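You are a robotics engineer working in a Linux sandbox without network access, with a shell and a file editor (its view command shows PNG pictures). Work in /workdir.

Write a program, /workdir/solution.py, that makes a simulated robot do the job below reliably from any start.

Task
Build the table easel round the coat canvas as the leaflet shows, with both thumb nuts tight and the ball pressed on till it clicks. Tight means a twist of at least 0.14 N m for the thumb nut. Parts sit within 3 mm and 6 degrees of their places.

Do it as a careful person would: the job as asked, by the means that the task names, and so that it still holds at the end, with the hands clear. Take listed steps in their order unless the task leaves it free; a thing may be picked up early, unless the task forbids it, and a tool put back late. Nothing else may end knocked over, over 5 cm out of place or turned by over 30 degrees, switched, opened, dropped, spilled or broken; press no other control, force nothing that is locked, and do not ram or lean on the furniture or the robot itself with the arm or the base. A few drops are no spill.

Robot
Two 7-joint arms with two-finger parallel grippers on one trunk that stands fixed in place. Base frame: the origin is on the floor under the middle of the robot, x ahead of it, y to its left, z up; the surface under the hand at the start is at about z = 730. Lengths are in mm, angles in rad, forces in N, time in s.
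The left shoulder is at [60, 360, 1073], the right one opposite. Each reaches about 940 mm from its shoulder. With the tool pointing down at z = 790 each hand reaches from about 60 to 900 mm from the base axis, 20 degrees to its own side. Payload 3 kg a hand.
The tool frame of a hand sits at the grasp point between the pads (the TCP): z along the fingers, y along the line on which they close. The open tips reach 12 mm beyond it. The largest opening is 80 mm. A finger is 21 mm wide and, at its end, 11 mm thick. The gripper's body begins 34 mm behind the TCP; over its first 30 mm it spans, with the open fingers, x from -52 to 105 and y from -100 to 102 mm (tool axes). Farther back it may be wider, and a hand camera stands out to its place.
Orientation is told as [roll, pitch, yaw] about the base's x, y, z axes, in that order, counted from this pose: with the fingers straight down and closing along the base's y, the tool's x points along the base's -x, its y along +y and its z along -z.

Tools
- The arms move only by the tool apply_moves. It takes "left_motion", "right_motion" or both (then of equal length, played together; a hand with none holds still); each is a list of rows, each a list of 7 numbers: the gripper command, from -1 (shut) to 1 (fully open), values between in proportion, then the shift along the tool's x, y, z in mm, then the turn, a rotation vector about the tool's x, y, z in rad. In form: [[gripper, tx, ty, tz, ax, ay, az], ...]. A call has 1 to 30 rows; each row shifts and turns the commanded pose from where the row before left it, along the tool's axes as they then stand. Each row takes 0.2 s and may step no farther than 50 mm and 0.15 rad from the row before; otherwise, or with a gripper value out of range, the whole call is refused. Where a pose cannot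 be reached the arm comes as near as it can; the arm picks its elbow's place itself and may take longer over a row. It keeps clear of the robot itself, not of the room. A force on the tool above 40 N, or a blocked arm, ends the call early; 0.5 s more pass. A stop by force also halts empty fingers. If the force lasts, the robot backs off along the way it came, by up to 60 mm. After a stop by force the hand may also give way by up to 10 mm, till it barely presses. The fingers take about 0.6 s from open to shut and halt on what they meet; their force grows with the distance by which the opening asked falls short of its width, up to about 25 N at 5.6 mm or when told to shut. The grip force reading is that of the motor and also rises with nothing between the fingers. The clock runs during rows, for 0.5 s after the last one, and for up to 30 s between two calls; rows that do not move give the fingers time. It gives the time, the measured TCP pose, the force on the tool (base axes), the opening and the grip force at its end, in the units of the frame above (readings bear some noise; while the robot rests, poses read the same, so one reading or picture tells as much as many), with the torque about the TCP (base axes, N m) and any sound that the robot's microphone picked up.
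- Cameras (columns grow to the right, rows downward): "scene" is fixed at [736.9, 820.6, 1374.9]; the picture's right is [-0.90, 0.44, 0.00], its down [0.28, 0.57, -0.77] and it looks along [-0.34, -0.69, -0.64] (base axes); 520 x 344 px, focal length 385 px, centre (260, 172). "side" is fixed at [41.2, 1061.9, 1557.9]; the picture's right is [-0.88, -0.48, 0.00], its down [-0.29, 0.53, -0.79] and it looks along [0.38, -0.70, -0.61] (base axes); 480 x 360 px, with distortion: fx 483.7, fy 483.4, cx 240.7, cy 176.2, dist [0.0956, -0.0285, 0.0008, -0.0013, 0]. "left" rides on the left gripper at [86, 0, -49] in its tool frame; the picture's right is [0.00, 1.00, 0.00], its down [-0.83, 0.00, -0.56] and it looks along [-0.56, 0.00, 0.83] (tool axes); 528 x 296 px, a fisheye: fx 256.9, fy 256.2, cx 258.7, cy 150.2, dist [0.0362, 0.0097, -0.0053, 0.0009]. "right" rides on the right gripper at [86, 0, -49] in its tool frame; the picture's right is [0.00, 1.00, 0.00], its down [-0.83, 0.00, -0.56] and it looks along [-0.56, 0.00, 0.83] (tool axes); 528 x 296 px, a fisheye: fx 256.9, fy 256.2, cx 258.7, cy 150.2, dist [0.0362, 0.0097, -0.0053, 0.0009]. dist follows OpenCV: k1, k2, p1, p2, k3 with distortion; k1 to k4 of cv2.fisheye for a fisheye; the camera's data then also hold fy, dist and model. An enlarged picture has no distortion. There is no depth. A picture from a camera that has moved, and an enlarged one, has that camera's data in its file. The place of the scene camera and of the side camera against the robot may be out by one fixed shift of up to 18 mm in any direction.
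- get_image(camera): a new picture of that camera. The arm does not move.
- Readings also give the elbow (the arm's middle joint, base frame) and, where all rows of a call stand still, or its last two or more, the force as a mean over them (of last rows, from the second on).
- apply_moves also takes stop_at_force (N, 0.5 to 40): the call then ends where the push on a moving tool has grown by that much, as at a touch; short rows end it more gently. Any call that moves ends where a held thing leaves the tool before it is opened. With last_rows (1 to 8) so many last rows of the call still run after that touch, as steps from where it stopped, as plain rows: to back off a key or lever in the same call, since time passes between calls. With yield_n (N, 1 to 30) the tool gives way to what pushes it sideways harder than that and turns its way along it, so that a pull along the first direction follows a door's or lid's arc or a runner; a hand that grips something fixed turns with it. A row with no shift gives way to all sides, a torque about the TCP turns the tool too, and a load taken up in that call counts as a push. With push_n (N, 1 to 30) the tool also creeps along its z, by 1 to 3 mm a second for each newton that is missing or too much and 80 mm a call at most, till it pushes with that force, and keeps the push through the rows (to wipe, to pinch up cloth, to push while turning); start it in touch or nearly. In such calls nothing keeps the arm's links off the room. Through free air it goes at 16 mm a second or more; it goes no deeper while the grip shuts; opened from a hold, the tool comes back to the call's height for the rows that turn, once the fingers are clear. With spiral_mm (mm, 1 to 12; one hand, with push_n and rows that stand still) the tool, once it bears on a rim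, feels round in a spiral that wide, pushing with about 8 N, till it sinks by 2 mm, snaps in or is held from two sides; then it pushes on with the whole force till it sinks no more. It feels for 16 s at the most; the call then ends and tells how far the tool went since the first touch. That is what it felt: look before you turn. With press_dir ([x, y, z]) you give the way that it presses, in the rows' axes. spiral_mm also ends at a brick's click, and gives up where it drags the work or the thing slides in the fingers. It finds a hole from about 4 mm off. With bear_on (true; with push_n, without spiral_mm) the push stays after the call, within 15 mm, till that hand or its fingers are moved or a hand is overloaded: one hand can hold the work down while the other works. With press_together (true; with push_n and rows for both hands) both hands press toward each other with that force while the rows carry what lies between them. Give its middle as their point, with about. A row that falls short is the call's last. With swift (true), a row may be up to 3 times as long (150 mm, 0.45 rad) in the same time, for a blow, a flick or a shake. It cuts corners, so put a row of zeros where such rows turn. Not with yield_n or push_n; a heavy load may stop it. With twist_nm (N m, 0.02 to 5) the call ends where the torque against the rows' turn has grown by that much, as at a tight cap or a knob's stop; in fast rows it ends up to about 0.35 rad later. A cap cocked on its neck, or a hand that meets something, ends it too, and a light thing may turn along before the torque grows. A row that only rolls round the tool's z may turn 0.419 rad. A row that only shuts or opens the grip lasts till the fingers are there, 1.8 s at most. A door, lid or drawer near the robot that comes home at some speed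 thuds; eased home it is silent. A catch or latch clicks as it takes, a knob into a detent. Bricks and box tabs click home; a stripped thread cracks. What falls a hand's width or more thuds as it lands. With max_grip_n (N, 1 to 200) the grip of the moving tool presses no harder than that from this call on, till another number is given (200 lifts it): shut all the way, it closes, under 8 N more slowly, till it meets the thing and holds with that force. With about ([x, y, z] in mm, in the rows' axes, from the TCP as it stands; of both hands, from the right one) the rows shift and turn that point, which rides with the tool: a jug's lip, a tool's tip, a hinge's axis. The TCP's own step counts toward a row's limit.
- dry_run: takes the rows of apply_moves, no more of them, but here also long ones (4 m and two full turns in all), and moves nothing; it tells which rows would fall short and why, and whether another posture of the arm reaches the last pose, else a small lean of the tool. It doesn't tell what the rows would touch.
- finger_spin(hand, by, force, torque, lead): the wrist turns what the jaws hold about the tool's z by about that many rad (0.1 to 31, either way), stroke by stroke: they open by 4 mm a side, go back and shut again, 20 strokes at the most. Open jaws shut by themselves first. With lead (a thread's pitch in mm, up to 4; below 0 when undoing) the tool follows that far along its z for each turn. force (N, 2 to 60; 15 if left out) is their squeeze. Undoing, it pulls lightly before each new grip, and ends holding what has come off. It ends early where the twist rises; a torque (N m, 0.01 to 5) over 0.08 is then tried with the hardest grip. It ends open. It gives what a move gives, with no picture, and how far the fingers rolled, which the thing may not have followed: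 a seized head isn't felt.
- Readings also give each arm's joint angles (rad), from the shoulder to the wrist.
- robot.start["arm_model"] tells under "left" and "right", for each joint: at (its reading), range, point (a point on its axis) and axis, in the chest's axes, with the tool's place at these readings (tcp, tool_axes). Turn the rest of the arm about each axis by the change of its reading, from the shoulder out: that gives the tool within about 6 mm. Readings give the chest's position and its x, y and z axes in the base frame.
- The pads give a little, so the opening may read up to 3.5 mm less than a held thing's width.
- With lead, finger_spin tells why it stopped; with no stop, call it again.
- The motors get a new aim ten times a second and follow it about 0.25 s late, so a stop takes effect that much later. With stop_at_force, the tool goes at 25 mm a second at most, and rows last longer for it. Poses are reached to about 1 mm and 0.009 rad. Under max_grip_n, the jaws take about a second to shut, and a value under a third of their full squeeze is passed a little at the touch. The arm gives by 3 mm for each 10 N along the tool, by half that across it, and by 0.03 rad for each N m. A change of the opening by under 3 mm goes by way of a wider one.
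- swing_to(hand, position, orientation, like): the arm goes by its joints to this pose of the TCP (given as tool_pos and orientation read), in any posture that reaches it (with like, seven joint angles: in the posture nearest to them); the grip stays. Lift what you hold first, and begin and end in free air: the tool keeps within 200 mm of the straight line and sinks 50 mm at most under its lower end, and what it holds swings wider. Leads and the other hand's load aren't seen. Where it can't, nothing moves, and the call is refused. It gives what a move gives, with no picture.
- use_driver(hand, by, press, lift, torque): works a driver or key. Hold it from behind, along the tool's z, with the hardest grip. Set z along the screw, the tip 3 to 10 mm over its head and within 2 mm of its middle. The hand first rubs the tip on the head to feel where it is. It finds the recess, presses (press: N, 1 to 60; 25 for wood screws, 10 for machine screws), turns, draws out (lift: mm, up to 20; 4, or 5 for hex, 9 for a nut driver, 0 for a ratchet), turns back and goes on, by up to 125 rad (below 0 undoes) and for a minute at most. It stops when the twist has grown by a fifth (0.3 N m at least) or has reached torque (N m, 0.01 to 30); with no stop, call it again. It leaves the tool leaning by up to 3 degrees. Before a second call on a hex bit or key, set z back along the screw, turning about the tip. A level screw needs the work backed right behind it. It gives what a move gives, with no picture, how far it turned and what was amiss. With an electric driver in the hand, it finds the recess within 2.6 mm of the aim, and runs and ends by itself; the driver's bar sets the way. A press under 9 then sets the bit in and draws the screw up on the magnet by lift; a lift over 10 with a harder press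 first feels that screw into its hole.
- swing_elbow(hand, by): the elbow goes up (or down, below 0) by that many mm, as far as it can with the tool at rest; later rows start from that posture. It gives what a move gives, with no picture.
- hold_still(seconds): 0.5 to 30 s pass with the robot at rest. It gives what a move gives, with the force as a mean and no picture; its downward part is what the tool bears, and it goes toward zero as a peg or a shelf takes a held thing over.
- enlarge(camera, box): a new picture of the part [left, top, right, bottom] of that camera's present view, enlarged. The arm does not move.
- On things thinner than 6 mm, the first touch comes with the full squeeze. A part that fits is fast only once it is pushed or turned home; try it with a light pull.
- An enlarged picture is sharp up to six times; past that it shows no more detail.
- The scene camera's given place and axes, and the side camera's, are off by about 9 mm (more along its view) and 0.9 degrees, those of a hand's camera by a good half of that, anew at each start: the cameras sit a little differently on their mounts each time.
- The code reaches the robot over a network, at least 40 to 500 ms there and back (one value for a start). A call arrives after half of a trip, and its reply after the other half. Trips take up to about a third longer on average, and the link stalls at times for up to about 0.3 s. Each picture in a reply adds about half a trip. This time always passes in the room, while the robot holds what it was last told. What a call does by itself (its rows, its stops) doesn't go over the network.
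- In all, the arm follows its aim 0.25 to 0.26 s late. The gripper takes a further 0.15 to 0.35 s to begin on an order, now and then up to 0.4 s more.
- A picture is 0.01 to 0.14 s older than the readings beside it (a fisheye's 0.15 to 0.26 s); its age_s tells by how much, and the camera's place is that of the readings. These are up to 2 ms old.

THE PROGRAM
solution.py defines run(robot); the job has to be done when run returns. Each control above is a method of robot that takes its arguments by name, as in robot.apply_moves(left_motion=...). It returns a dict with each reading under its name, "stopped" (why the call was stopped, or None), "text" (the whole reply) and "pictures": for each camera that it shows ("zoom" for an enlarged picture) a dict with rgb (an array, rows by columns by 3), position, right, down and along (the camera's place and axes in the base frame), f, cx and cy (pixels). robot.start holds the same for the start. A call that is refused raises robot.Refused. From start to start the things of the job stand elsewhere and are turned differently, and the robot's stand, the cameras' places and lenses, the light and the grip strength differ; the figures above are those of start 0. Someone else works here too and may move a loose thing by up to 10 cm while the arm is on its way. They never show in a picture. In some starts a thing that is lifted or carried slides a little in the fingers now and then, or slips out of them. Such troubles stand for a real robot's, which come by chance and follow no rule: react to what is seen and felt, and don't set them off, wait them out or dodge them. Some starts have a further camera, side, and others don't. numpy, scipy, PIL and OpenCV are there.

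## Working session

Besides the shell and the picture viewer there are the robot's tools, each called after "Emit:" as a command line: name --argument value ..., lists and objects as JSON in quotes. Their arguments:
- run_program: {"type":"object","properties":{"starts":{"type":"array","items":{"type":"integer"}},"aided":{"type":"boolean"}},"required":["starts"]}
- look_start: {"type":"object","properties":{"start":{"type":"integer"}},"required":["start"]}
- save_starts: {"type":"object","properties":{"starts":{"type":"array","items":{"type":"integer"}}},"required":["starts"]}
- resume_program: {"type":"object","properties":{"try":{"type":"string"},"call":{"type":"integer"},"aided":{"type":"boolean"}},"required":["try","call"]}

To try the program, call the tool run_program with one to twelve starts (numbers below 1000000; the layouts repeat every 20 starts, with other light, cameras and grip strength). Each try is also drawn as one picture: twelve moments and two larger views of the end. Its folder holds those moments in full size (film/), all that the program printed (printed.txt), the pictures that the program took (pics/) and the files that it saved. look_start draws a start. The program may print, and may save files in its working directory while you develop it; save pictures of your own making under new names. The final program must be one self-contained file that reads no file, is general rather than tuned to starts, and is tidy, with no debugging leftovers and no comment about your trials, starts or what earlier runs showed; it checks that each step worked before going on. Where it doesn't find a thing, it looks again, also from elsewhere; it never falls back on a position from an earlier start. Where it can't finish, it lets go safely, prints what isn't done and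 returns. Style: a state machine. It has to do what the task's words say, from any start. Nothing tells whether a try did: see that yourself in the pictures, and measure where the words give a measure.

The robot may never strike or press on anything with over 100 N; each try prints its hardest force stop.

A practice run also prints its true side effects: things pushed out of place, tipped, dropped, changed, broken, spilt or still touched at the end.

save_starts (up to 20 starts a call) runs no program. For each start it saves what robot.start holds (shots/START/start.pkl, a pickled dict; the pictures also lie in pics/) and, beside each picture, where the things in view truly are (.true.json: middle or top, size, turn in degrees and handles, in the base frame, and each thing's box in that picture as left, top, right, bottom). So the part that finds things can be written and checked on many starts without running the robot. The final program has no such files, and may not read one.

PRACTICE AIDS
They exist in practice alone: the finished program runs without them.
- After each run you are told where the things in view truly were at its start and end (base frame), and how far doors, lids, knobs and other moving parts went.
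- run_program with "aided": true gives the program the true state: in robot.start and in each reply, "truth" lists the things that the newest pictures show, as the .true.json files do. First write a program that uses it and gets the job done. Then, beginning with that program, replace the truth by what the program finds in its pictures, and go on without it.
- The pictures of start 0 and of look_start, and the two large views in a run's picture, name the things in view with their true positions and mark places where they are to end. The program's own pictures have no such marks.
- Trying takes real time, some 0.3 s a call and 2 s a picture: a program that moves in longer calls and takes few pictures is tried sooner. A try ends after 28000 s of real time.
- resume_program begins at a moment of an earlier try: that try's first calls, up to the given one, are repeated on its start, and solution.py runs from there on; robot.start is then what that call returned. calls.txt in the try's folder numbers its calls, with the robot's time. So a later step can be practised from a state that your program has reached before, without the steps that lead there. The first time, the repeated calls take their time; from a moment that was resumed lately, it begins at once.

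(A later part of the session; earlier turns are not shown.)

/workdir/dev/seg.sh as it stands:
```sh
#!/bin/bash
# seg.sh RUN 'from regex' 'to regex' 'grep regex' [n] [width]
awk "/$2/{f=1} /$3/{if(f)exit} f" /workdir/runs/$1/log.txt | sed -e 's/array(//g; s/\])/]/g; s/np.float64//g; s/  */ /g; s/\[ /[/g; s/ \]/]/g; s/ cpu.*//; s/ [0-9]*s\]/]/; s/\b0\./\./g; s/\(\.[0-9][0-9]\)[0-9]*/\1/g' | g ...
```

```bash
cd /workdir; dev/seg.sh 040_start105 'right_peg FIND' 'xxx' 'lay|part|hind|errand|TROUB|closed|route|last|put|shove' 48 210; grep -n "40 N\|above\|too high\|overload" runs/040_start10[56]/replies.txt | sed -E 's/(\.[0-9]{3})[0-9]+/\1/g; s/(left|right)_(mom|grip_f|joint|mean)[^|]*\|//g' | cut -c1-900
```

```text
[194] lay flat peg 2.03 -1.1 (.9, .93)
[194] hindrance 30.0 canvas
[202] part [669.57 -94.13 737.27 .04 .12 .17] plan stopover right .81 1.69 grip [. -25. 139. 127.28 -127.28 .] z [-. . -1.] 32
[206] last look [-.26 .14 -.62 .02 -.06 -.01] .9 114
[209] closed 15.6 16 [-.53 -.67 1.13 -.05 -.06 -.14] [.5 -.8 -.6]
[210] route stopover .94 z [. . -1.] x [. -1. .] 32 0
[214] put [-.77 -.55 -9.05 . . -.07]
[223] lay flat peg 1.04 -.65 (.93, .94)
[223] part [650.8 -109.63 744.12 -39.08 -83.17 -34.91] plan direct right 3.02 4.12 grip [-8.94 . 39. . 100. .] z [.12 -.13 -.98] 19.7
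[227] last look [-.19 -.04 -.01 .04 .06 -.] .92 78
[230] closed 11.5 12.7 [-1.05 .87 -.57 -.16 -.03 .25] [.3 .3 .1]
[231] TROUBLE the peg slipped out of the fingers
[246] lay flat peg 1.2 -.04 (.93, .93)
[246] hindrance 30.0 brush
[252] lay flat brush .01 7.48 (.94, .94)
[252] part [591.97 -44.31 750.59 -. 1.77 -.04] plan stopover right 1.78 4.12 grip [. -7. -10.64 -7.85 -7.85 -89.75] z [. .17 -.98] 26
[256] last look [.15 -.06 .28 -.07 . .03] .93 132
[259] closed 8.3 10 [-.7 1.13 .44 .23 .02 -.02] [.5 .4 .5]
[260] route stopover 2.42 z [-.12 .12 -.98] x [.7 -.7 -.17] 26 0
[265] put [-.34 .16 1.19 .1 .2 -.1]
[275] lay flat peg 1.0 -.6 (.92, .93)
[275] part [648.27 -103.43 744.07 -33.2 -86.25 -39.37] plan direct left 3.64 4.54 grip [-11.87 . 39. . 110. .] z [.24 -.25 -.94] 28.7
[283] last look [-.13 .04 -.09 .06 .04 .] .86 77
[285] TROUBLE the fingers met something on their way
[297] lay flat peg .55 -.25 (.94, .94)
[297] part [647.67 -104. 744.19 -35.94 -84.95 -37.84] plan direct right 3.89 4.74 grip [12.64 . 39. -. -120. -.] z [.34 -.37 -.87] 28.7
[303] last look [-.1 .27 -.05 .19 -.03 -.] .91 60
[304] TROUBLE the fingers met something on their way
[370] lay flat peg .57 -.24 (.94, .94)
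[370] hindrance 4.81 None
[370] part [647.96 -104. 744.18 -32.34 -86.86 -41.39] plan direct left 3.97 4.81 grip [12.64 . 39. -. -120. -.] z [.34 -.37 -.87] 28.7
[377] last look [-.05 .22 -.03 .37 .03 -.] .69 60
[378] TROUBLE the fingers met something on their way
[389] lay flat peg .51 -.35 (.94, .94)
[389] hindrance 5.5 None
[389] part [647.94 -104. 744.12 -34.59 -85.68 -39.19] plan direct right 4.79 5.5 grip [-11.87 . 39. . 110. .] z [.23 -.25 -.94] 28.7
[395] last look [-.11 .21 .02 .27 .01 -.] .89 76
[397] TROUBLE the fingers met something on their way
[405] lay flat peg .91 -.45 (.92, .93)
[405] hindrance 5.74 None
[405] part [648.23 -103.46 744.17 -37.81 -83.7 -34.55] plan direct left 4.84 5.74 grip [-11.87 . 39. . 110. .] z [.24 -.25 -.94] 28.7
[413] last look [-.03 .17 -.07 .32 .01 .] .86 78
[414] TROUBLE the fingers met something on their way
[487] lay flat peg .54 -.14 (.94, .94)
[487] hindrance 5.86 None
[487] part [647.79 -103.97 744.29 -37.52 -83.97 -35.61] plan direct right 5.0 5.86 grip [12.64 . 39. -. -120. -.] z [.34 -.36 -.87] 28.7
[492] last look [-.06 .22 -.03 .07 -. -.] .91 62
[493] TROUBLE the fingers met something on their way
runs/040_start105/replies.txt:378:378 apply_moves {'left_motion': '10 rows', 'stop_at_force': 5} clock: 694.5 | left_tool_pos: [615.9, -69.0, 769.7] | left_orientation: [0.002, -0.522, -0.82] | left_ft_force: [-0.8, 0.7, 1.3] |  left_opening: 29.1 |   right_tool_pos: [340.3, -449.2, 1150.0] | right_orientation: [0.0, 0.001, 0.0] | right_ft_force: [-0.1, 0.8, 0.4] |  right_opening: 28.6 |   left joints allow a turn about the tool's z of: [4.363, -3.316] | stops so far: 1, the hardest at 40 N | stopped in row 10 (left hand): the force on the tool passed its limit at 40 N (the readings are from after the stop); the commanded pose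 is now the measured one
runs/040_start105/replies.txt:379:379 apply_moves {'left_motion': '8 rows'} clock: 696.8 | left_tool_pos: [595.2, -49.0, 821.0] | left_orientation: [0.004, -0.522, -0.82] | left_ft_force: [-0.3, -0.3, -0.4] |  left_opening: 29.1 |   right_tool_pos: [340.4, -449.2, 1150.0] | right_orientation: [0.0, 0.003, 0.0] | right_ft_force: [0.1, 0.0, 0.1] |  right_opening: 28.6 |   left joints allow a turn about the tool's z of: [4.363, -3.316] | stops so far: 1, the hardest at 40 N
runs/040_start105/replies.txt:380:380 swing_to {'hand': 'left', 'position': [595.200, -48.999, 1150.001], 'orientation': [0.004, -0.521, -0.819], 'like': [0.577, 0.099, 0.066, 1.920, 0.135, 0.610, -0.267]} clock: 698.8 | left_tool_pos: [595.5, -48.1, 1150.6] | left_orientation: [0.003, -0.522, -0.817] | left_ft_force: [0.5, 0.2, 0.1] |  left_opening: 29.1 |   right_tool_pos: [340.4, -449.1, 1150.0] | right_orientation: [0.0, 0.003, 0.0] | right_ft_force: [0.0, -0.1, 0.0] |  right_opening: 28.6 |   stops so far: 1, the hardest at 40 N
runs/040_start105/replies.txt:381:381 swing_to {'hand': 'left', 'position': [340.000, 450.000, 1150.001], 'orientation': [-8.274e-07, 2.559e-06, 2.481e-10], 'like': [-0.311, -0.862, 4.897e-06, 2.604, -8.688e-05, 1.399, -0.311]} clock: 701.2 | left_tool_pos: [340.0, 450.1, 1149.6] | left_orientation: [-0.002, -0.007, 0.003] | left_ft_force: [0.1, -0.5, -0.4] |  left_opening: 29.1 |   right_tool_pos: [340.5, -449.2, 1149.9] | right_orientation: [0.0, 0.003, 0.0] | right_ft_force: [-0.6, -1.7, 0.1] |  right_opening: 28.6 |   stops so far: 1, the hardest at 40 N
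runs/040_start105/replies.txt:382:382 swing_to {'hand': 'left', 'position': [340.0, 450.0, 1150.0], 'orientation': [0.0, 0.0, 0.0], 'like': [-0.311, -0.862, 1.498e-06, 2.604, -8.951e-05, 1.399, -0.311]} clock: 702.0 | left_tool_pos: [340.1, 449.9, 1149.7] | left_orientation: [0.0, -0.003, 0.002] | left_ft_force: [-0.3, -0.4, -0.5] |  left_opening: 29.1 |   right_tool_pos: [340.3, -449.3, 1150.0] | right_orientation: [0.0, 0.001, 0.0] | right_ft_force: [0.1, 0.1, 0.4] |  right_opening: 28.6 |   stops so far: 1, the hardest at 40 N
runs/040_start105/replies.txt:383:383 swing_to {'hand': 'right', 'position': [594.478, -101.825, 814.587], 'orientation': [-0.004, -0.156, 0.424], 'like': [0.456, 0.506, -0.006, 2.160, -0.019, 0.318, 0.045]} clock: 706.1 | left_tool_pos: [340.0, 449.9, 1149.6] | left_orientation: [0.0, -0.003, 0.002] | left_ft_force: [-0.7, 0.2, 0.3] |  left_opening: 29.1 |   right_tool_pos: [594.9, -102.1, 815.1] | right_orientation: [-0.007, -0.157, 0.422] | right_ft_force: [0.3, 0.0, -0.7] |  right_opening: 28.6 |   stops so far: 1, the hardest at 40 N
runs/040_start105/replies.txt:384:384 hold_still {'seconds': 0.6} clock: 707.3 | left_tool_pos: [340.0, 449.9, 1149.7] | left_orientation: [0.0, -0.003, 0.002] | left_ft_force: [-1.1, 0.7, 0.1] |   left_opening: 29.1 |   right_tool_pos: [594.9, -102.1, 815.0] | right_orientation: [-0.007, -0.157, 0.422] | right_ft_force: [0.5, 0.1, 0.3] |   right_opening: 28.6 |   stops so far: 1, the hardest at 40 N
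runs/040_start105/replies.txt:386:386 swing_to {'hand': 'right', 'position': [658.588, -79.173, 832.979], 'orientation': [-0.224, 0.204, -0.721], 'like': [0.408, 0.804, 0.009, 1.444, 0.086, 1.183, 1.070]} clock: 709.9 | left_tool_pos: [340.1, 450.1, 1150.0] | left_orientation: [0.0, -0.003, 0.002] | left_ft_force: [0.0, 0.0, -0.7] |  left_opening: 29.1 |   right_tool_pos: [658.4, -79.2, 833.2] | right_orientation: [-0.225, 0.208, -0.724] | right_ft_force: [-0.2, -0.2, 0.9] |  right_opening: 28.6 |   stops so far: 1, the hardest at 40 N
runs/040_start105/replies.txt:387:387 swing_to {'hand': 'right', 'position': [658.588, -79.173, 832.979], 'orientation': [-0.224, 0.204, -0.721], 'like': [0.406, 0.804, 0.012, 1.444, 0.083, 1.183, 1.071]} clock: 710.8 | left_tool_pos: [340.1, 450.1, 1150.0] | left_orientation: [0.0, -0.003, 0.002] | left_ft_force: [0.3, 0.3, -0.7] |  left_opening: 29.1 |   right_tool_pos: [658.5, -79.2, 833.3] | right_orientation: [-0.223, 0.208, -0.721] | right_ft_force: [0.0, -0.5, -0.2] |  right_opening: 28.6 |   stops so far: 1, the hardest at 40 N
runs/040_start105/replies.txt:388:388 hold_still {'seconds': 0.6} clock: 712.1 | left_tool_pos: [340.1, 450.1, 1150.0] | left_orientation: [0.0, -0.003, 0.002] | left_ft_force: [-0.4, 0.5, -0.6] |   left_opening: 29.1 |   right_tool_pos: [658.5, -79.2, 833.2] | right_orientation: [-0.223, 0.208, -0.721] | right_ft_force: [0.3, 0.8, 0.4] |   right_opening: 28.6 |   stops so far: 1, the hardest at 40 N
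runs/040_start105/replies.txt:390:390 apply_moves {'right_motion': '1 rows'} clock: 723.0 | left_tool_pos: [340.1, 450.1, 1150.0] | left_orientation: [0.0, -0.003, 0.002] | left_ft_force: [0.1, 0.6, 0.7] |   left_opening: 29.1 |   right_tool_pos: [658.5, -79.2, 833.3] | right_orientation: [-0.223, 0.208, -0.721] | right_ft_force: [0.6, -0.3, -0.2] |   right_opening: 28.6 |   right joints allow a turn about the tool's z of: [1.222, -5.236] | stops so far: 1, the hardest at 40 N
runs/040_start105/replies.txt:391:391 swing_to {'hand': 'right', 'position': [644.120, -82.117, 829.731], 'orientation': [-0.152, 0.181, 0.752], 'like': [0.516, 0.681, -0.034, 1.700, -0.219, 0.906, -0.130]} clock: 725.6 | left_tool_pos: [340.0, 450.2, 1150.0] | left_orientation: [0.0, -0.003, 0.002] | left_ft_force: [0.7, -0.4, 0.3] |  left_opening: 29.1 |   right_tool_pos: [643.9, -82.1, 830.3] | right_orientation: [-0.157, 0.18, 0.752] | right_ft_force: [-0.1, 0.0, 0.1] |  right_opening: 28.6 |   stops so far: 1, the hardest at 40 N
runs/040_start105/replies.txt:392:392 swing_to {'hand': 'right', 'position': [607.405, -60.399, 833.302], 'orientation': [1.910e-05, 0.349, 2.319], 'like': [0.620, 0.558, -0.074, 1.956, -0.532, 0.628, -1.326]} clock: 728.0 | left_tool_pos: [340.0, 450.1, 1150.0] | left_orientation: [0.0, -0.003, 0.002] | left_ft_force: [-0.3, -0.1, 0.6] |  left_opening: 29.1 |   right_tool_pos: [607.2, -60.1, 833.7] | right_orientation: [-0.007, 0.349, 2.317] | right_ft_force: [-0.3, -0.6, 1.1] |  right_opening: 28.6 |   stops so far: 1, the hardest at 40 N
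runs/040_start105/replies.txt:393:393 swing_to {'hand': 'right', 'position': [607.403, -60.401, 812.362], 'orientation': [0.0, 0.349, 2.319], 'like': [0.640, 0.603, -0.098, 1.947, -0.531, 0.592, -1.314]} clock: 729.0 | left_tool_pos: [340.0, 450.2, 1150.0] | left_orientation: [0.0, -0.003, 0.002] | left_ft_force: [-0.4, 0.0, -0.4] |  left_opening: 29.1 |   right_tool_pos: [608.0, -61.0, 812.9] | right_orientation: [-0.005, 0.349, 2.314] | right_ft_force: [0.0, 0.0, -0.1] |  right_opening: 28.6 |   stops so far: 1, the hardest at 40 N
runs/040_start105/replies.txt:394:394 hold_still {'seconds': 0.6} clock: 730.2 | left_tool_pos: [340.1, 450.0, 1150.0] | left_orientation: [0.0, -0.003, 0.002] | left_ft_force: [0.7, -0.4, 0.3] |   left_opening: 29.1 |   right_tool_pos: [607.9, -61.3, 812.8] | right_orientation: [-0.005, 0.349, 2.316] | right_ft_force: [0.1, 0.2, 0.9] |   right_opening: 28.6 |   stops so far: 1, the hardest at 40 N
runs/040_start105/replies.txt:396:396 apply_moves {'right_motion': '10 rows', 'stop_at_force': 5} clock: 733.2 | left_tool_pos: [339.9, 450.1, 1150.0] | left_orientation: [0.0, -0.003, 0.002] | left_ft_force: [-0.4, 0.1, 0.6] |  left_opening: 29.1 |   right_tool_pos: [618.0, -73.3, 768.9] | right_orientation: [-0.005, 0.349, 2.325] | right_ft_force: [-0.7, -0.1, 2.1] |  right_opening: 28.8 |   right joints allow a turn about the tool's z of: [4.363, -2.618] | stops so far: 1, the hardest at 40 N
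runs/040_start105/replies.txt:397:397 apply_moves {'right_motion': '5 rows', 'stop_at_force': 5} clock: 734.3 | left_tool_pos: [340.0, 450.1, 1150.0] | left_orientation: [0.0, -0.003, 0.002] | left_ft_force: [0.2, -0.3, -0.3] |  left_opening: 29.1 |   right_tool_pos: [618.2, -73.3, 768.9] | right_orientation: [-0.005, 0.349, 2.325] | right_ft_force: [-0.5, -0.1, 0.4] |  right_opening: 28.8 |   right joints allow a turn about the tool's z of: [4.363, -2.618] | stops so far: 1, the hardest at 40 N | stopped in row 2 (right hand): the force on the tool changed by as much as was asked; the commanded pose now lies on the row's line, as far along as the tool got
runs/040_start105/replies.txt:398:398 apply_moves {'right_motion': '8 rows'} clock: 736.6 | left_tool_pos: [340.1, 450.2, 1150.0] | left_orientation: [0.0, -0.003, 0.002] | left_ft_force: [0.0, -0.1, 0.0] |  left_opening: 29.1 |   right_tool_pos: [604.0, -57.4, 823.6] | right_orientation: [-0.005, 0.349, 2.325] | right_ft_force: [-0.2, 0.5, -0.6] |  right_opening: 28.8 |   right joints allow a turn about the tool's z of: [4.363, -2.618] | stops so far: 1, the hardest at 40 N
runs/040_start105/replies.txt:399:399 swing_to {'hand': 'right', 'position': [650.358, -125.721, 823.600], 'orientation': [-0.004, -0.156, 2.099], 'like': [0.320, 0.617, 0.034, 1.856, 0.209, 0.701, -1.912]} clock: 738.6 | left_tool_pos: [340.2, 449.9, 1150.0] | left_orientation: [0.0, -0.003, 0.002] | left_ft_force: [-0.9, 0.3, 0.6] |  left_opening: 29.1 |   right_tool_pos: [650.1, -126.0, 823.5] | right_orientation: [-0.007, -0.152, 2.1] | right_ft_force: [-0.5, -0.5, 0.3] |  right_opening: 28.8 |   stops so far: 1, the hardest at 40 N
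runs/040_start105/replies.txt:400:400 swing_to {'hand': 'right', 'position': [650.358, -125.721, 814.544], 'orientation': [-0.004, -0.156, 2.099], 'like': [0.312, 0.636, 0.043, 1.853, 0.203, 0.686, -1.911]} clock: 739.5 | left_tool_pos: [339.9, 450.2, 1150.0] | left_orientation: [0.0, -0.003, 0.002] | left_ft_force: [-0.3, -0.5, 1.0] |  left_opening: 29.1 |   right_tool_pos: [650.2, -125.8, 814.8] | right_orientation: [-0.007, -0.15, 2.1] | right_ft_force: [-0.6, -0.7, -0.4] |  right_opening: 28.8 |   stops so far: 1, the hardest at 40 N
runs/040_start105/replies.txt:401:401 hold_still {'seconds': 0.6} clock: 740.7 | left_tool_pos: [340.0, 450.1, 1150.0] | left_orientation: [0.0, -0.003, 0.002] | left_ft_force: [0.5, -0.5, -1.1] |   left_opening: 29.1 |   right_tool_pos: [650.1, -125.8, 814.8] | right_orientation: [-0.007, -0.15, 2.1] | right_ft_force: [1.1, -1.0, 0.1] |   right_opening: 28.8 |   stops so far: 1, the hardest at 40 N
runs/040_start105/replies.txt:403:403 swing_to {'hand': 'right', 'position': [618.597, -73.231, 834.528], 'orientation': [0.218, 0.202, -3.038], 'like': [0.598, 0.554, -0.094, 1.970, -0.440, 0.568, -2.333]} clock: 742.9 | left_tool_pos: [339.8, 450.2, 1150.0] | left_orientation: [0.0, -0.003, 0.002] | left_ft_force: [-0.4, -0.3, -0.1] |  left_opening: 29.1 |   right_tool_pos: [618.7, -73.8, 835.1] | right_orientation: [0.216, 0.202, -3.037] | right_ft_force: [-0.3, 0.2, -0.1] |  right_opening: 28.8 |   stops so far: 1, the hardest at 40 N
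runs/040_start105/replies.txt:404:404 hold_still {'seconds': 0.6} clock: 744.1 | left_tool_pos: [339.9, 450.2, 1150.0] | left_orientation: [0.0, -0.003, 0.002] | left_ft_force: [0.5, 0.1, -0.1] |   left_opening: 29.1 |   right_tool_pos: [618.8, -73.9, 834.9] | right_orientation: [0.215, 0.203, -3.04] | right_ft_force: [0.9, -0.5, 0.2] |   right_opening: 28.8 |   stops so far: 1, the hardest at 40 N
runs/040_start105/replies.txt:406:406 swing_to {'hand': 'right', 'position': [556.925, -340.679, 1061.527], 'orientation': [-0.061, 0.185, 1.531], 'like': [0.123, -0.155, -0.025, 2.287, -0.235, 0.986, -1.312]} clock: 757.0 | left_tool_pos: [340.2, 450.0, 1149.9] | left_orientation: [0.0, -0.003, 0.002] | left_ft_force: [0.1, 0.1, 0.0] |  left_opening: 29.1 |   right_tool_pos: [556.9, -341.0, 1061.5] | right_orientation: [-0.063, 0.183, 1.531] | right_ft_force: [0.9, -0.6, 0.4] |  right_opening: 28.8 |   stops so far: 1, the hardest at 40 N
< truncated lines 73-365 >
...art106/replies.txt:1152:1153 apply_moves {'right_motion': '8 rows'} clock: 2714.6 | left_tool_pos: [339.9, 449.7, 1149.7] | left_orientation: [-0.002, -0.002, 0.0] | left_ft_force: [0.2, 0.6, 0.0] |  left_opening: 44.4 |   right_tool_pos: [692.4, -152.4, 815.9] | right_orientation: [-0.002, 0.0, 1.571] | right_ft_force: [-0.3, 0.5, 0.1] |  right_opening: 8.8 |   right joints allow a turn about the tool's z of: [3.84, -2.793] | stops so far: 1, the hardest at 40 N
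runs/040_start106/replies.txt:1153:1154 swing_to {'hand': 'right', 'position': [606.889, -180.469, 865.900], 'orientation': [-0.002, 1.320e-06, 1.570], 'like': [0.307, 0.384, 0.009, 2.129, -0.007, 0.625, -1.248]} clock: 2716.7 | left_tool_pos: [339.9, 449.5, 1149.7] | left_orientation: [-0.002, 0.0, 0.0] | left_ft_force: [-0.6, -0.5, -0.3] |  left_opening: 44.4 |   right_tool_pos: [606.7, -180.8, 866.3] | right_orientation: [-0.002, 0.0, 1.569] | right_ft_force: [0.1, 0.8, -0.6] |  right_opening: 8.8 |   stops so far: 1, the hardest at 40 N
runs/040_start106/replies.txt:1154:1155 swing_to {'hand': 'right', 'position': [557.264, 40.634, 865.937], 'orientation': [-0.697, 0.000, 1.573], 'like': [0.899, 0.491, -0.237, 2.049, -1.394, 0.330, 0.438]} clock: 2720.1 | left_tool_pos: [339.8, 449.7, 1149.7] | left_orientation: [-0.002, -0.002, 0.0] | left_ft_force: [0.2, 0.0, 0.4] |  left_opening: 44.4 |   right_tool_pos: [557.9, 40.3, 865.9] | right_orientation: [-0.696, 0.002, 1.574] | right_ft_force: [0.1, -1.4, 0.5] |  right_opening: 8.8 |   stops so far: 1, the hardest at 40 N
runs/040_start106/replies.txt:1155:1156 swing_to {'hand': 'right', 'position': [627.332, 97.068, 814.760], 'orientation': [-0.698, 6.954e-05, 1.573], 'like': [0.956, 0.816, -0.328, 1.700, -1.062, 0.271, 0.200]} clock: 2721.8 | left_tool_pos: [339.8, 449.9, 1149.8] | left_orientation: [-0.002, -0.002, 0.0] | left_ft_force: [0.0, -0.5, -0.1] |  left_opening: 44.4 |   right_tool_pos: [627.2, 97.0, 814.8] | right_orientation: [-0.698, -0.003, 1.578] | right_ft_force: [0.2, 0.7, 0.6] |  right_opening: 8.8 |   stops so far: 1, the hardest at 40 N
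runs/040_start106/replies.txt:1156:1157 hold_still {'seconds': 0.6} clock: 2723.3 | left_tool_pos: [339.8, 449.9, 1149.7] | left_orientation: [-0.002, -0.002, 0.0] | left_ft_force: [0.7, 1.1, 0.8] |   left_opening: 44.4 |   right_tool_pos: [627.3, 96.8, 814.9] | right_orientation: [-0.698, -0.004, 1.576] | right_ft_force: [0.3, -1.7, 0.7] |   right_opening: 8.8 |   stops so far: 1, the hardest at 40 N
runs/040_start106/replies.txt:1158:1159 swing_to {'hand': 'left', 'position': [560.956, 373.743, 1170.854], 'orientation': [-0.000, 0.000, -1.254], 'like': [-0.022, -0.189, -0.004, 2.025, -0.000, 1.306, -1.281]} clock: 2728.8 | left_tool_pos: [560.5, 374.7, 1171.5] | left_orientation: [0.002, -0.003, -1.255] | left_ft_force: [0.8, -0.8, -1.6] |  left_opening: 44.4 |   right_tool_pos: [627.3, 96.6, 814.8] | right_orientation: [-0.698, -0.004, 1.576] | right_ft_force: [-0.1, 0.9, -0.4] |  right_opening: 8.8 |   stops so far: 1, the hardest at 40 N
runs/040_start106/replies.txt:1159:1160 swing_to {'hand': 'left', 'position': [732.953, 183.629, 1049.146], 'orientation': [-0.000, -0.004, -2.511], 'like': [0.255, 0.484, 0.000, 1.445, 0.003, 1.214, -2.257]} clock: 2731.3 | left_tool_pos: [732.8, 183.9, 1049.0] | left_orientation: [-0.002, -0.009, -2.512] | left_ft_force: [-0.7, -1.2, 0.1] |  left_opening: 44.4 |   right_tool_pos: [627.4, 96.6, 814.8] | right_orientation: [-0.698, -0.004, 1.576] | right_ft_force: [-0.1, -0.3, -0.2] |  right_opening: 8.8 |   stops so far: 1, the hardest at 40 N
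runs/040_start106/replies.txt:1160:1161 hold_still {'seconds': 0.6} clock: 2732.9 | left_tool_pos: [732.7, 184.1, 1049.1] | left_orientation: [0.0, -0.009, -2.508] | left_ft_force: [-0.1, -1.4, -0.2] |   left_opening: 44.4 |   right_tool_pos: [627.3, 96.9, 814.8] | right_orientation: [-0.698, -0.004, 1.576] | right_ft_force: [0.3, -0.3, 0.3] |   right_opening: 8.8 |   stops so far: 1, the hardest at 40 N
runs/040_start106/replies.txt:1162:1163 swing_to {'hand': 'left', 'position': [709.162, 244.736, 888.065], 'orientation': [-0.001, -0.577, -2.092], 'like': [-0.007, 0.712, 0.067, 1.507, 0.489, 1.249, -2.279]} clock: 2737.5 | left_tool_pos: [709.2, 245.2, 887.4] | left_orientation: [0.0, -0.573, -2.095] | left_ft_force: [0.4, -0.1, -0.1] |  left_opening: 44.4 |   right_tool_pos: [627.6, 96.9, 814.6] | right_orientation: [-0.698, -0.004, 1.576] | right_ft_force: [-1.0, -0.9, -0.2] |  right_opening: 8.8 |   stops so far: 1, the hardest at 40 N
runs/040_start106/replies.txt:1163:1164 hold_still {'seconds': 0.6} clock: 2739.0 | left_tool_pos: [709.2, 245.3, 887.5] | left_orientation: [0.0, -0.573, -2.095] | left_ft_force: [0.2, -0.7, -0.5] |   left_opening: 44.4 |   right_tool_pos: [627.6, 97.0, 814.6] | right_orientation: [-0.698, -0.004, 1.576] | right_ft_force: [-0.3, -0.7, 0.0] |   right_opening: 8.8 |   stops so far: 1, the hardest at 40 N
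runs/040_start106/replies.txt:1165:1166 swing_to {'hand': 'left', 'position': [568.196, 305.093, 957.286], 'orientation': [-0.001, -0.367, -1.255], 'like': [0.027, 0.021, 0.016, 2.398, 0.572, 0.669, -1.655]} clock: 2743.7 | left_tool_pos: [567.7, 305.2, 957.0] | left_orientation: [0.005, -0.368, -1.255] | left_ft_force: [0.7, -0.3, 0.1] |  left_opening: 44.4 |   right_tool_pos: [627.4, 97.2, 814.6] | right_orientation: [-0.698, -0.003, 1.578] | right_ft_force: [0.5, -1.0, -0.4] |  right_opening: 8.8 |   stops so far: 1, the hardest at 40 N
runs/040_start106/replies.txt:1166:1167 hold_still {'seconds': 0.6} clock: 2745.4 | left_tool_pos: [568.1, 304.9, 956.8] | left_orientation: [0.003, -0.368, -1.259] | left_ft_force: [0.5, -0.2, 0.1] |   left_opening: 44.4 |   right_tool_pos: [627.6, 97.1, 814.6] | right_orientation: [-0.698, -0.003, 1.576] | right_ft_force: [0.5, 0.5, -0.3] |   right_opening: 8.8 |   stops so far: 1, the hardest at 40 N
runs/040_start106/replies.txt:1169:1170 apply_moves {'right_motion': '6 rows', 'stop_at_force': 4} clock: 2752.7 | left_tool_pos: [568.2, 304.8, 956.8] | left_orientation: [0.003, -0.368, -1.259] | left_ft_force: [0.4, -0.3, 0.4] |  left_opening: 44.4 |   right_tool_pos: [628.8, 96.0, 802.5] | right_orientation: [-0.729, 0.004, 1.576] | right_ft_force: [0.1, 0.1, -0.2] |  right_opening: 8.8 |   right joints allow a turn about the tool's z of: [3.316, -4.014] | stops so far: 1, the hardest at 40 N
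runs/040_start106/replies.txt:1170:1171 apply_moves {'right_motion': '15 rows', 'stop_at_force': 3} clock: 2756.7 | left_tool_pos: [568.1, 304.7, 956.8] | left_orientation: [0.003, -0.368, -1.259] | left_ft_force: [-0.8, 0.1, 0.2] |  left_opening: 44.4 |   right_tool_pos: [628.4, 95.6, 795.9] | right_orientation: [-0.735, -0.003, 1.575] | right_ft_force: [-0.2, 0.6, 0.5] |  right_opening: 8.8 |   right joints allow a turn about the tool's z of: [3.316, -4.014] | stops so far: 1, the hardest at 40 N
runs/040_start106/replies.txt:1171:1172 hold_still {'seconds': 0.6} clock: 2758.3 | left_tool_pos: [568.2, 304.7, 956.8] | left_orientation: [0.003, -0.368, -1.259] | left_ft_force: [-1.0, 0.0, -0.3] |   left_opening: 44.4 |   right_tool_pos: [628.4, 95.6, 796.0] | right_orientation: [-0.735, -0.003, 1.575] | right_ft_force: [0.3, -0.1, 0.3] |   right_opening: 8.8 |   stops so far: 1, the hardest at 40 N
runs/040_start106/replies.txt:1175:1176 apply_moves {'right_motion': '1 rows'} clock: 2764.3 | left_tool_pos: [568.2, 304.7, 956.8] | left_orientation: [0.003, -0.368, -1.259] | left_ft_force: [-0.3, 0.3, 0.2] |   left_opening: 44.4 |   right_tool_pos: [628.6, 95.8, 796.7] | right_orientation: [-0.735, -0.004, 1.569] | right_ft_force: [0.7, 1.4, 2.5] |   right_opening: 15.4 |   right joints allow a turn about the tool's z of: [3.316, -4.014] | stops so far: 1, the hardest at 40 N
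runs/040_start106/replies.txt:1176:1177 apply_moves {'right_motion': '8 rows'} clock: 2766.9 | left_tool_pos: [568.2, 304.7, 956.7] | left_orientation: [0.003, -0.368, -1.259] | left_ft_force: [-1.0, 0.1, -1.0] |  left_opening: 44.4 |   right_tool_pos: [587.8, 96.1, 841.0] | right_orientation: [-0.735, -0.004, 1.569] | right_ft_force: [0.2, 0.7, -0.5] |  right_opening: 15.9 |   right joints allow a turn about the tool's z of: [3.316, -4.014] | stops so far: 1, the hardest at 40 N
runs/040_start106/replies.txt:1177:1178 hold_still {'seconds': 0.6} clock: 2768.4 | left_tool_pos: [568.2, 304.7, 956.8] | left_orientation: [0.003, -0.368, -1.259] | left_ft_force: [0.1, -0.8, 0.5] |   left_opening: 44.4 |   right_tool_pos: [588.0, 96.1, 840.9] | right_orientation: [-0.733, -0.003, 1.569] | right_ft_force: [1.3, 0.3, 0.1] |   right_opening: 15.9 |   stops so far: 1, the hardest at 40 N
runs/040_start106/replies.txt:1181:1182 swing_to {'hand': 'left', 'position': [340.0, 450.0, 1150.0], 'orientation': [0.0, 0.0, 0.0], 'like': [-0.310, -0.861, 0.000, 2.604, 0.000, 1.398, -0.310]} clock: 2775.6 | left_tool_pos: [340.0, 450.1, 1149.5] | left_orientation: [0.0, -0.003, -0.002] | left_ft_force: [-0.2, 0.8, 0.0] |  left_opening: 44.4 |   right_tool_pos: [588.2, 96.1, 840.7] | right_orientation: [-0.733, -0.003, 1.569] | right_ft_force: [0.0, 0.0, 0.4] |  right_opening: 15.9 |   stops so far: 1, the hardest at 40 N
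runs/040_start106/replies.txt:1182:1183 swing_to {'hand': 'right', 'position': [527.722, 3.425, 1023.251], 'orientation': [0.003, -0.373, 0.410], 'like': [0.673, 0.050, -0.007, 2.260, -0.193, 0.475, 0.410]} clock: 2778.3 | left_tool_pos: [340.5, 449.8, 1149.5] | left_orientation: [0.0, -0.002, -0.004] | left_ft_force: [-0.3, -1.1, 0.3] |  left_opening: 44.4 |   right_tool_pos: [527.9, 3.1, 1023.7] | right_orientation: [0.003, -0.373, 0.414] | right_ft_force: [-0.1, 0.3, 0.5] |  right_opening: 15.9 |   stops so far: 1, the hardest at 40 N
runs/040_start106/replies.txt:1183:1184 hold_still {'seconds': 0.6} clock: 2779.9 | left_tool_pos: [340.4, 449.9, 1149.5] | left_orientation: [0.0, -0.002, -0.004] | left_ft_force: [0.7, 0.0, -0.7] |   left_opening: 44.4 |   right_tool_pos: [527.9, 3.4, 1023.2] | right_orientation: [0.005, -0.373, 0.412] | right_ft_force: [0.3, -0.6, 0.8] |   right_opening: 15.9 |   stops so far: 1, the hardest at 40 N
runs/040_start106/replies.txt:1185:1186 swing_to {'hand': 'right', 'position': [638.467, -54.359, 1020.572], 'orientation': [-0.039, -0.203, 0.998], 'like': [0.499, 0.271, -0.028, 1.899, 0.107, 0.776, -0.589]} clock: 2783.5 | left_tool_pos: [340.4, 450.0, 1149.5] | left_orientation: [0.0, -0.002, -0.004] | left_ft_force: [-1.4, -0.5, 0.1] |  left_opening: 44.4 |   right_tool_pos: [638.5, -53.8, 1021.3] | right_orientation: [-0.038, -0.204, 0.998] | right_ft_force: [-0.3, 0.0, -0.4] |  right_opening: 15.9 |   stops so far: 1, the hardest at 40 N
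runs/040_start106/replies.txt:1186:1187 swing_to {'hand': 'right', 'position': [721.134, -117.882, 1023.251], 'orientation': [0.003, -0.373, 1.667], 'like': [0.233, 0.492, 0.042, 1.537, 0.396, 1.082, -1.579]} clock: 2786.1 | left_tool_pos: [340.4, 450.0, 1149.5] | left_orientation: [0.0, -0.002, -0.004] | left_ft_force: [-0.7, 0.3, -0.1] |  left_opening: 44.4 |   right_tool_pos: [721.6, -118.1, 1022.8] | right_orientation: [0.002, -0.37, 1.669] | right_ft_force: [-0.4, -0.2, -0.3] |  right_opening: 15.9 |   stops so far: 1, the hardest at 40 N
runs/040_start106/replies.txt:1187:1188 hold_still {'seconds': 0.6} clock: 2787.7 | left_tool_pos: [340.3, 449.9, 1149.6] | left_orientation: [0.0, -0.002, -0.004] | left_ft_force: [0.0, 0.6, -0.4] |   left_opening: 44.4 |   right_tool_pos: [721.5, -118.0, 1023.0] | right_orientation: [0.0, -0.37, 1.667] | right_ft_force: [0.4, -0.1, -0.2] |   right_opening: 15.9 |   stops so far: 1, the hardest at 40 N
runs/040_start106/replies.txt:1189:1190 swing_to {'hand': 'right', 'position': [340.0, -450.0, 1150.0], 'orientation': [0.0, 0.0, 0.0], 'like': [-0.311, -0.862, -6.217e-05, 2.605, -0.000, 1.399, -0.310]} clock: 2791.8 | left_tool_pos: [340.4, 450.0, 1149.5] | left_orientation: [0.0, -0.002, -0.004] | left_ft_force: [0.0, 0.6, 0.2] |  left_opening: 44.4 |   right_tool_pos: [340.5, -449.9, 1150.3] | right_orientation: [0.0, -0.002, -0.004] | right_ft_force: [0.0, 0.4, -0.5] |  right_opening: 15.9 |   stops so far: 1, the hardest at 40 N
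runs/040_start106/replies.txt:1190:1191 swing_to {'hand': 'left', 'position': [537.477, 152.781, 1014.977], 'orientation': [-0.001, -0.367, -0.417], 'like': [0.410, -0.134, -0.000, 2.513, 0.010, 0.394, -0.016]} clock: 2795.2 | left_tool_pos: [537.8, 152.3, 1015.5] | left_orientation: [-0.004, -0.365, -0.417] | left_ft_force: [0.6, 0.1, -0.3] |  left_opening: 44.4 |   right_tool_pos: [340.5, -449.9, 1150.3] | right_orientation: [0.0, 0.0, 0.0] | right_ft_force: [-0.4, -0.5, -0.2] |  right_opening: 15.9 |   stops so far: 1, the hardest at 40 N
runs/040_start106/replies.txt:1191:1192 hold_still {'seconds': 0.6} clock: 2796.7 | left_tool_pos: [537.8, 152.3, 1015.4] | left_orientation: [-0.004, -0.365, -0.417] | left_ft_force: [-0.1, 0.1, -0.1] |   left_opening: 44.4 |   right_tool_pos: [340.4, -449.9, 1150.4] | right_orientation: [-0.002, 0.0, 0.0] | right_ft_force: [-0.7, -0.8, -0.3] |   right_opening: 15.9 |   stops so far: 1, the hardest at 40 N
runs/040_start106/replies.txt:1193:1194 swing_to {'hand': 'left', 'position': [728.387, 261.733, 1014.977], 'orientation': [-0.001, -0.367, -1.673], 'like': [0.026, 0.451, 0.037, 1.604, 0.389, 1.133, -1.789]} clock: 2801.3 | left_tool_pos: [728.6, 262.1, 1015.1] | left_orientation: [-0.002, -0.366, -1.672] | left_ft_force: [0.6, -0.1, -0.4] |  left_opening: 44.4 |   right_tool_pos: [340.5, -449.9, 1150.4] | right_orientation: [-0.002, 0.0, 0.0] | right_ft_force: [1.6, 0.0, -0.1] |  right_opening: 15.9 |   stops so far: 1, the hardest at 40 N
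runs/040_start106/replies.txt:1194:1195 hold_still {'seconds': 0.6} clock: 2802.9 | left_tool_pos: [728.4, 262.0, 1015.2] | left_orientation: [-0.002, -0.366, -1.67] | left_ft_force: [-0.7, -0.1, 0.1] |   left_opening: 44.4 |   right_tool_pos: [340.4, -449.9, 1150.4] | right_orientation: [-0.002, 0.0, 0.0] | right_ft_force: [0.2, -0.4, -0.4] |   right_opening: 15.9 |   stops so far: 1, the hardest at 40 N
runs/040_start106/replies.txt:1196:1197 swing_to {'hand': 'left', 'position': [340.0, 450.0, 1150.0], 'orientation': [0.0, 0.0, 0.0], 'like': [-0.310, -0.861, 0.000, 2.604, 0.000, 1.398, -0.310]} clock: 2809.7 | left_tool_pos: [339.9, 449.9, 1150.2] | left_orientation: [0.0, -0.002, 0.003] | left_ft_force: [0.5, 0.1, -0.1] |  left_opening: 44.4 |   right_tool_pos: [340.6, -450.2, 1150.2] | right_orientation: [-0.002, 0.0, 0.0] | right_ft_force: [0.4, 0.0, 0.1] |  right_opening: 15.9 |   stops so far: 1, the hardest at 40 N
```

```bash
cd /workdir; ls; wc -l src/*.py; ls runs | tail -15
```

```text
build.py
dev
pics
runs
shots
solution.py
src
start0
view
   233 src/a_geometry.py
   152 src/b_parts.py
   330 src/c_vision.py
   305 src/d_arms.py
   324 src/e_world.py
   346 src/f_search.py
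   265 src/g_scout.py
   427 src/h_grips.py
   158 src/i_steps.py
   256 src/j_handling.py
   518 src/k_builder.py
  3314 total
038_start83
038_start95
039_start115
039_start95
040_start100
040_start101
040_start102
040_start103
040_start104
040_start105
040_start106
040_start107
040_start108
040_start109
040_start110
```

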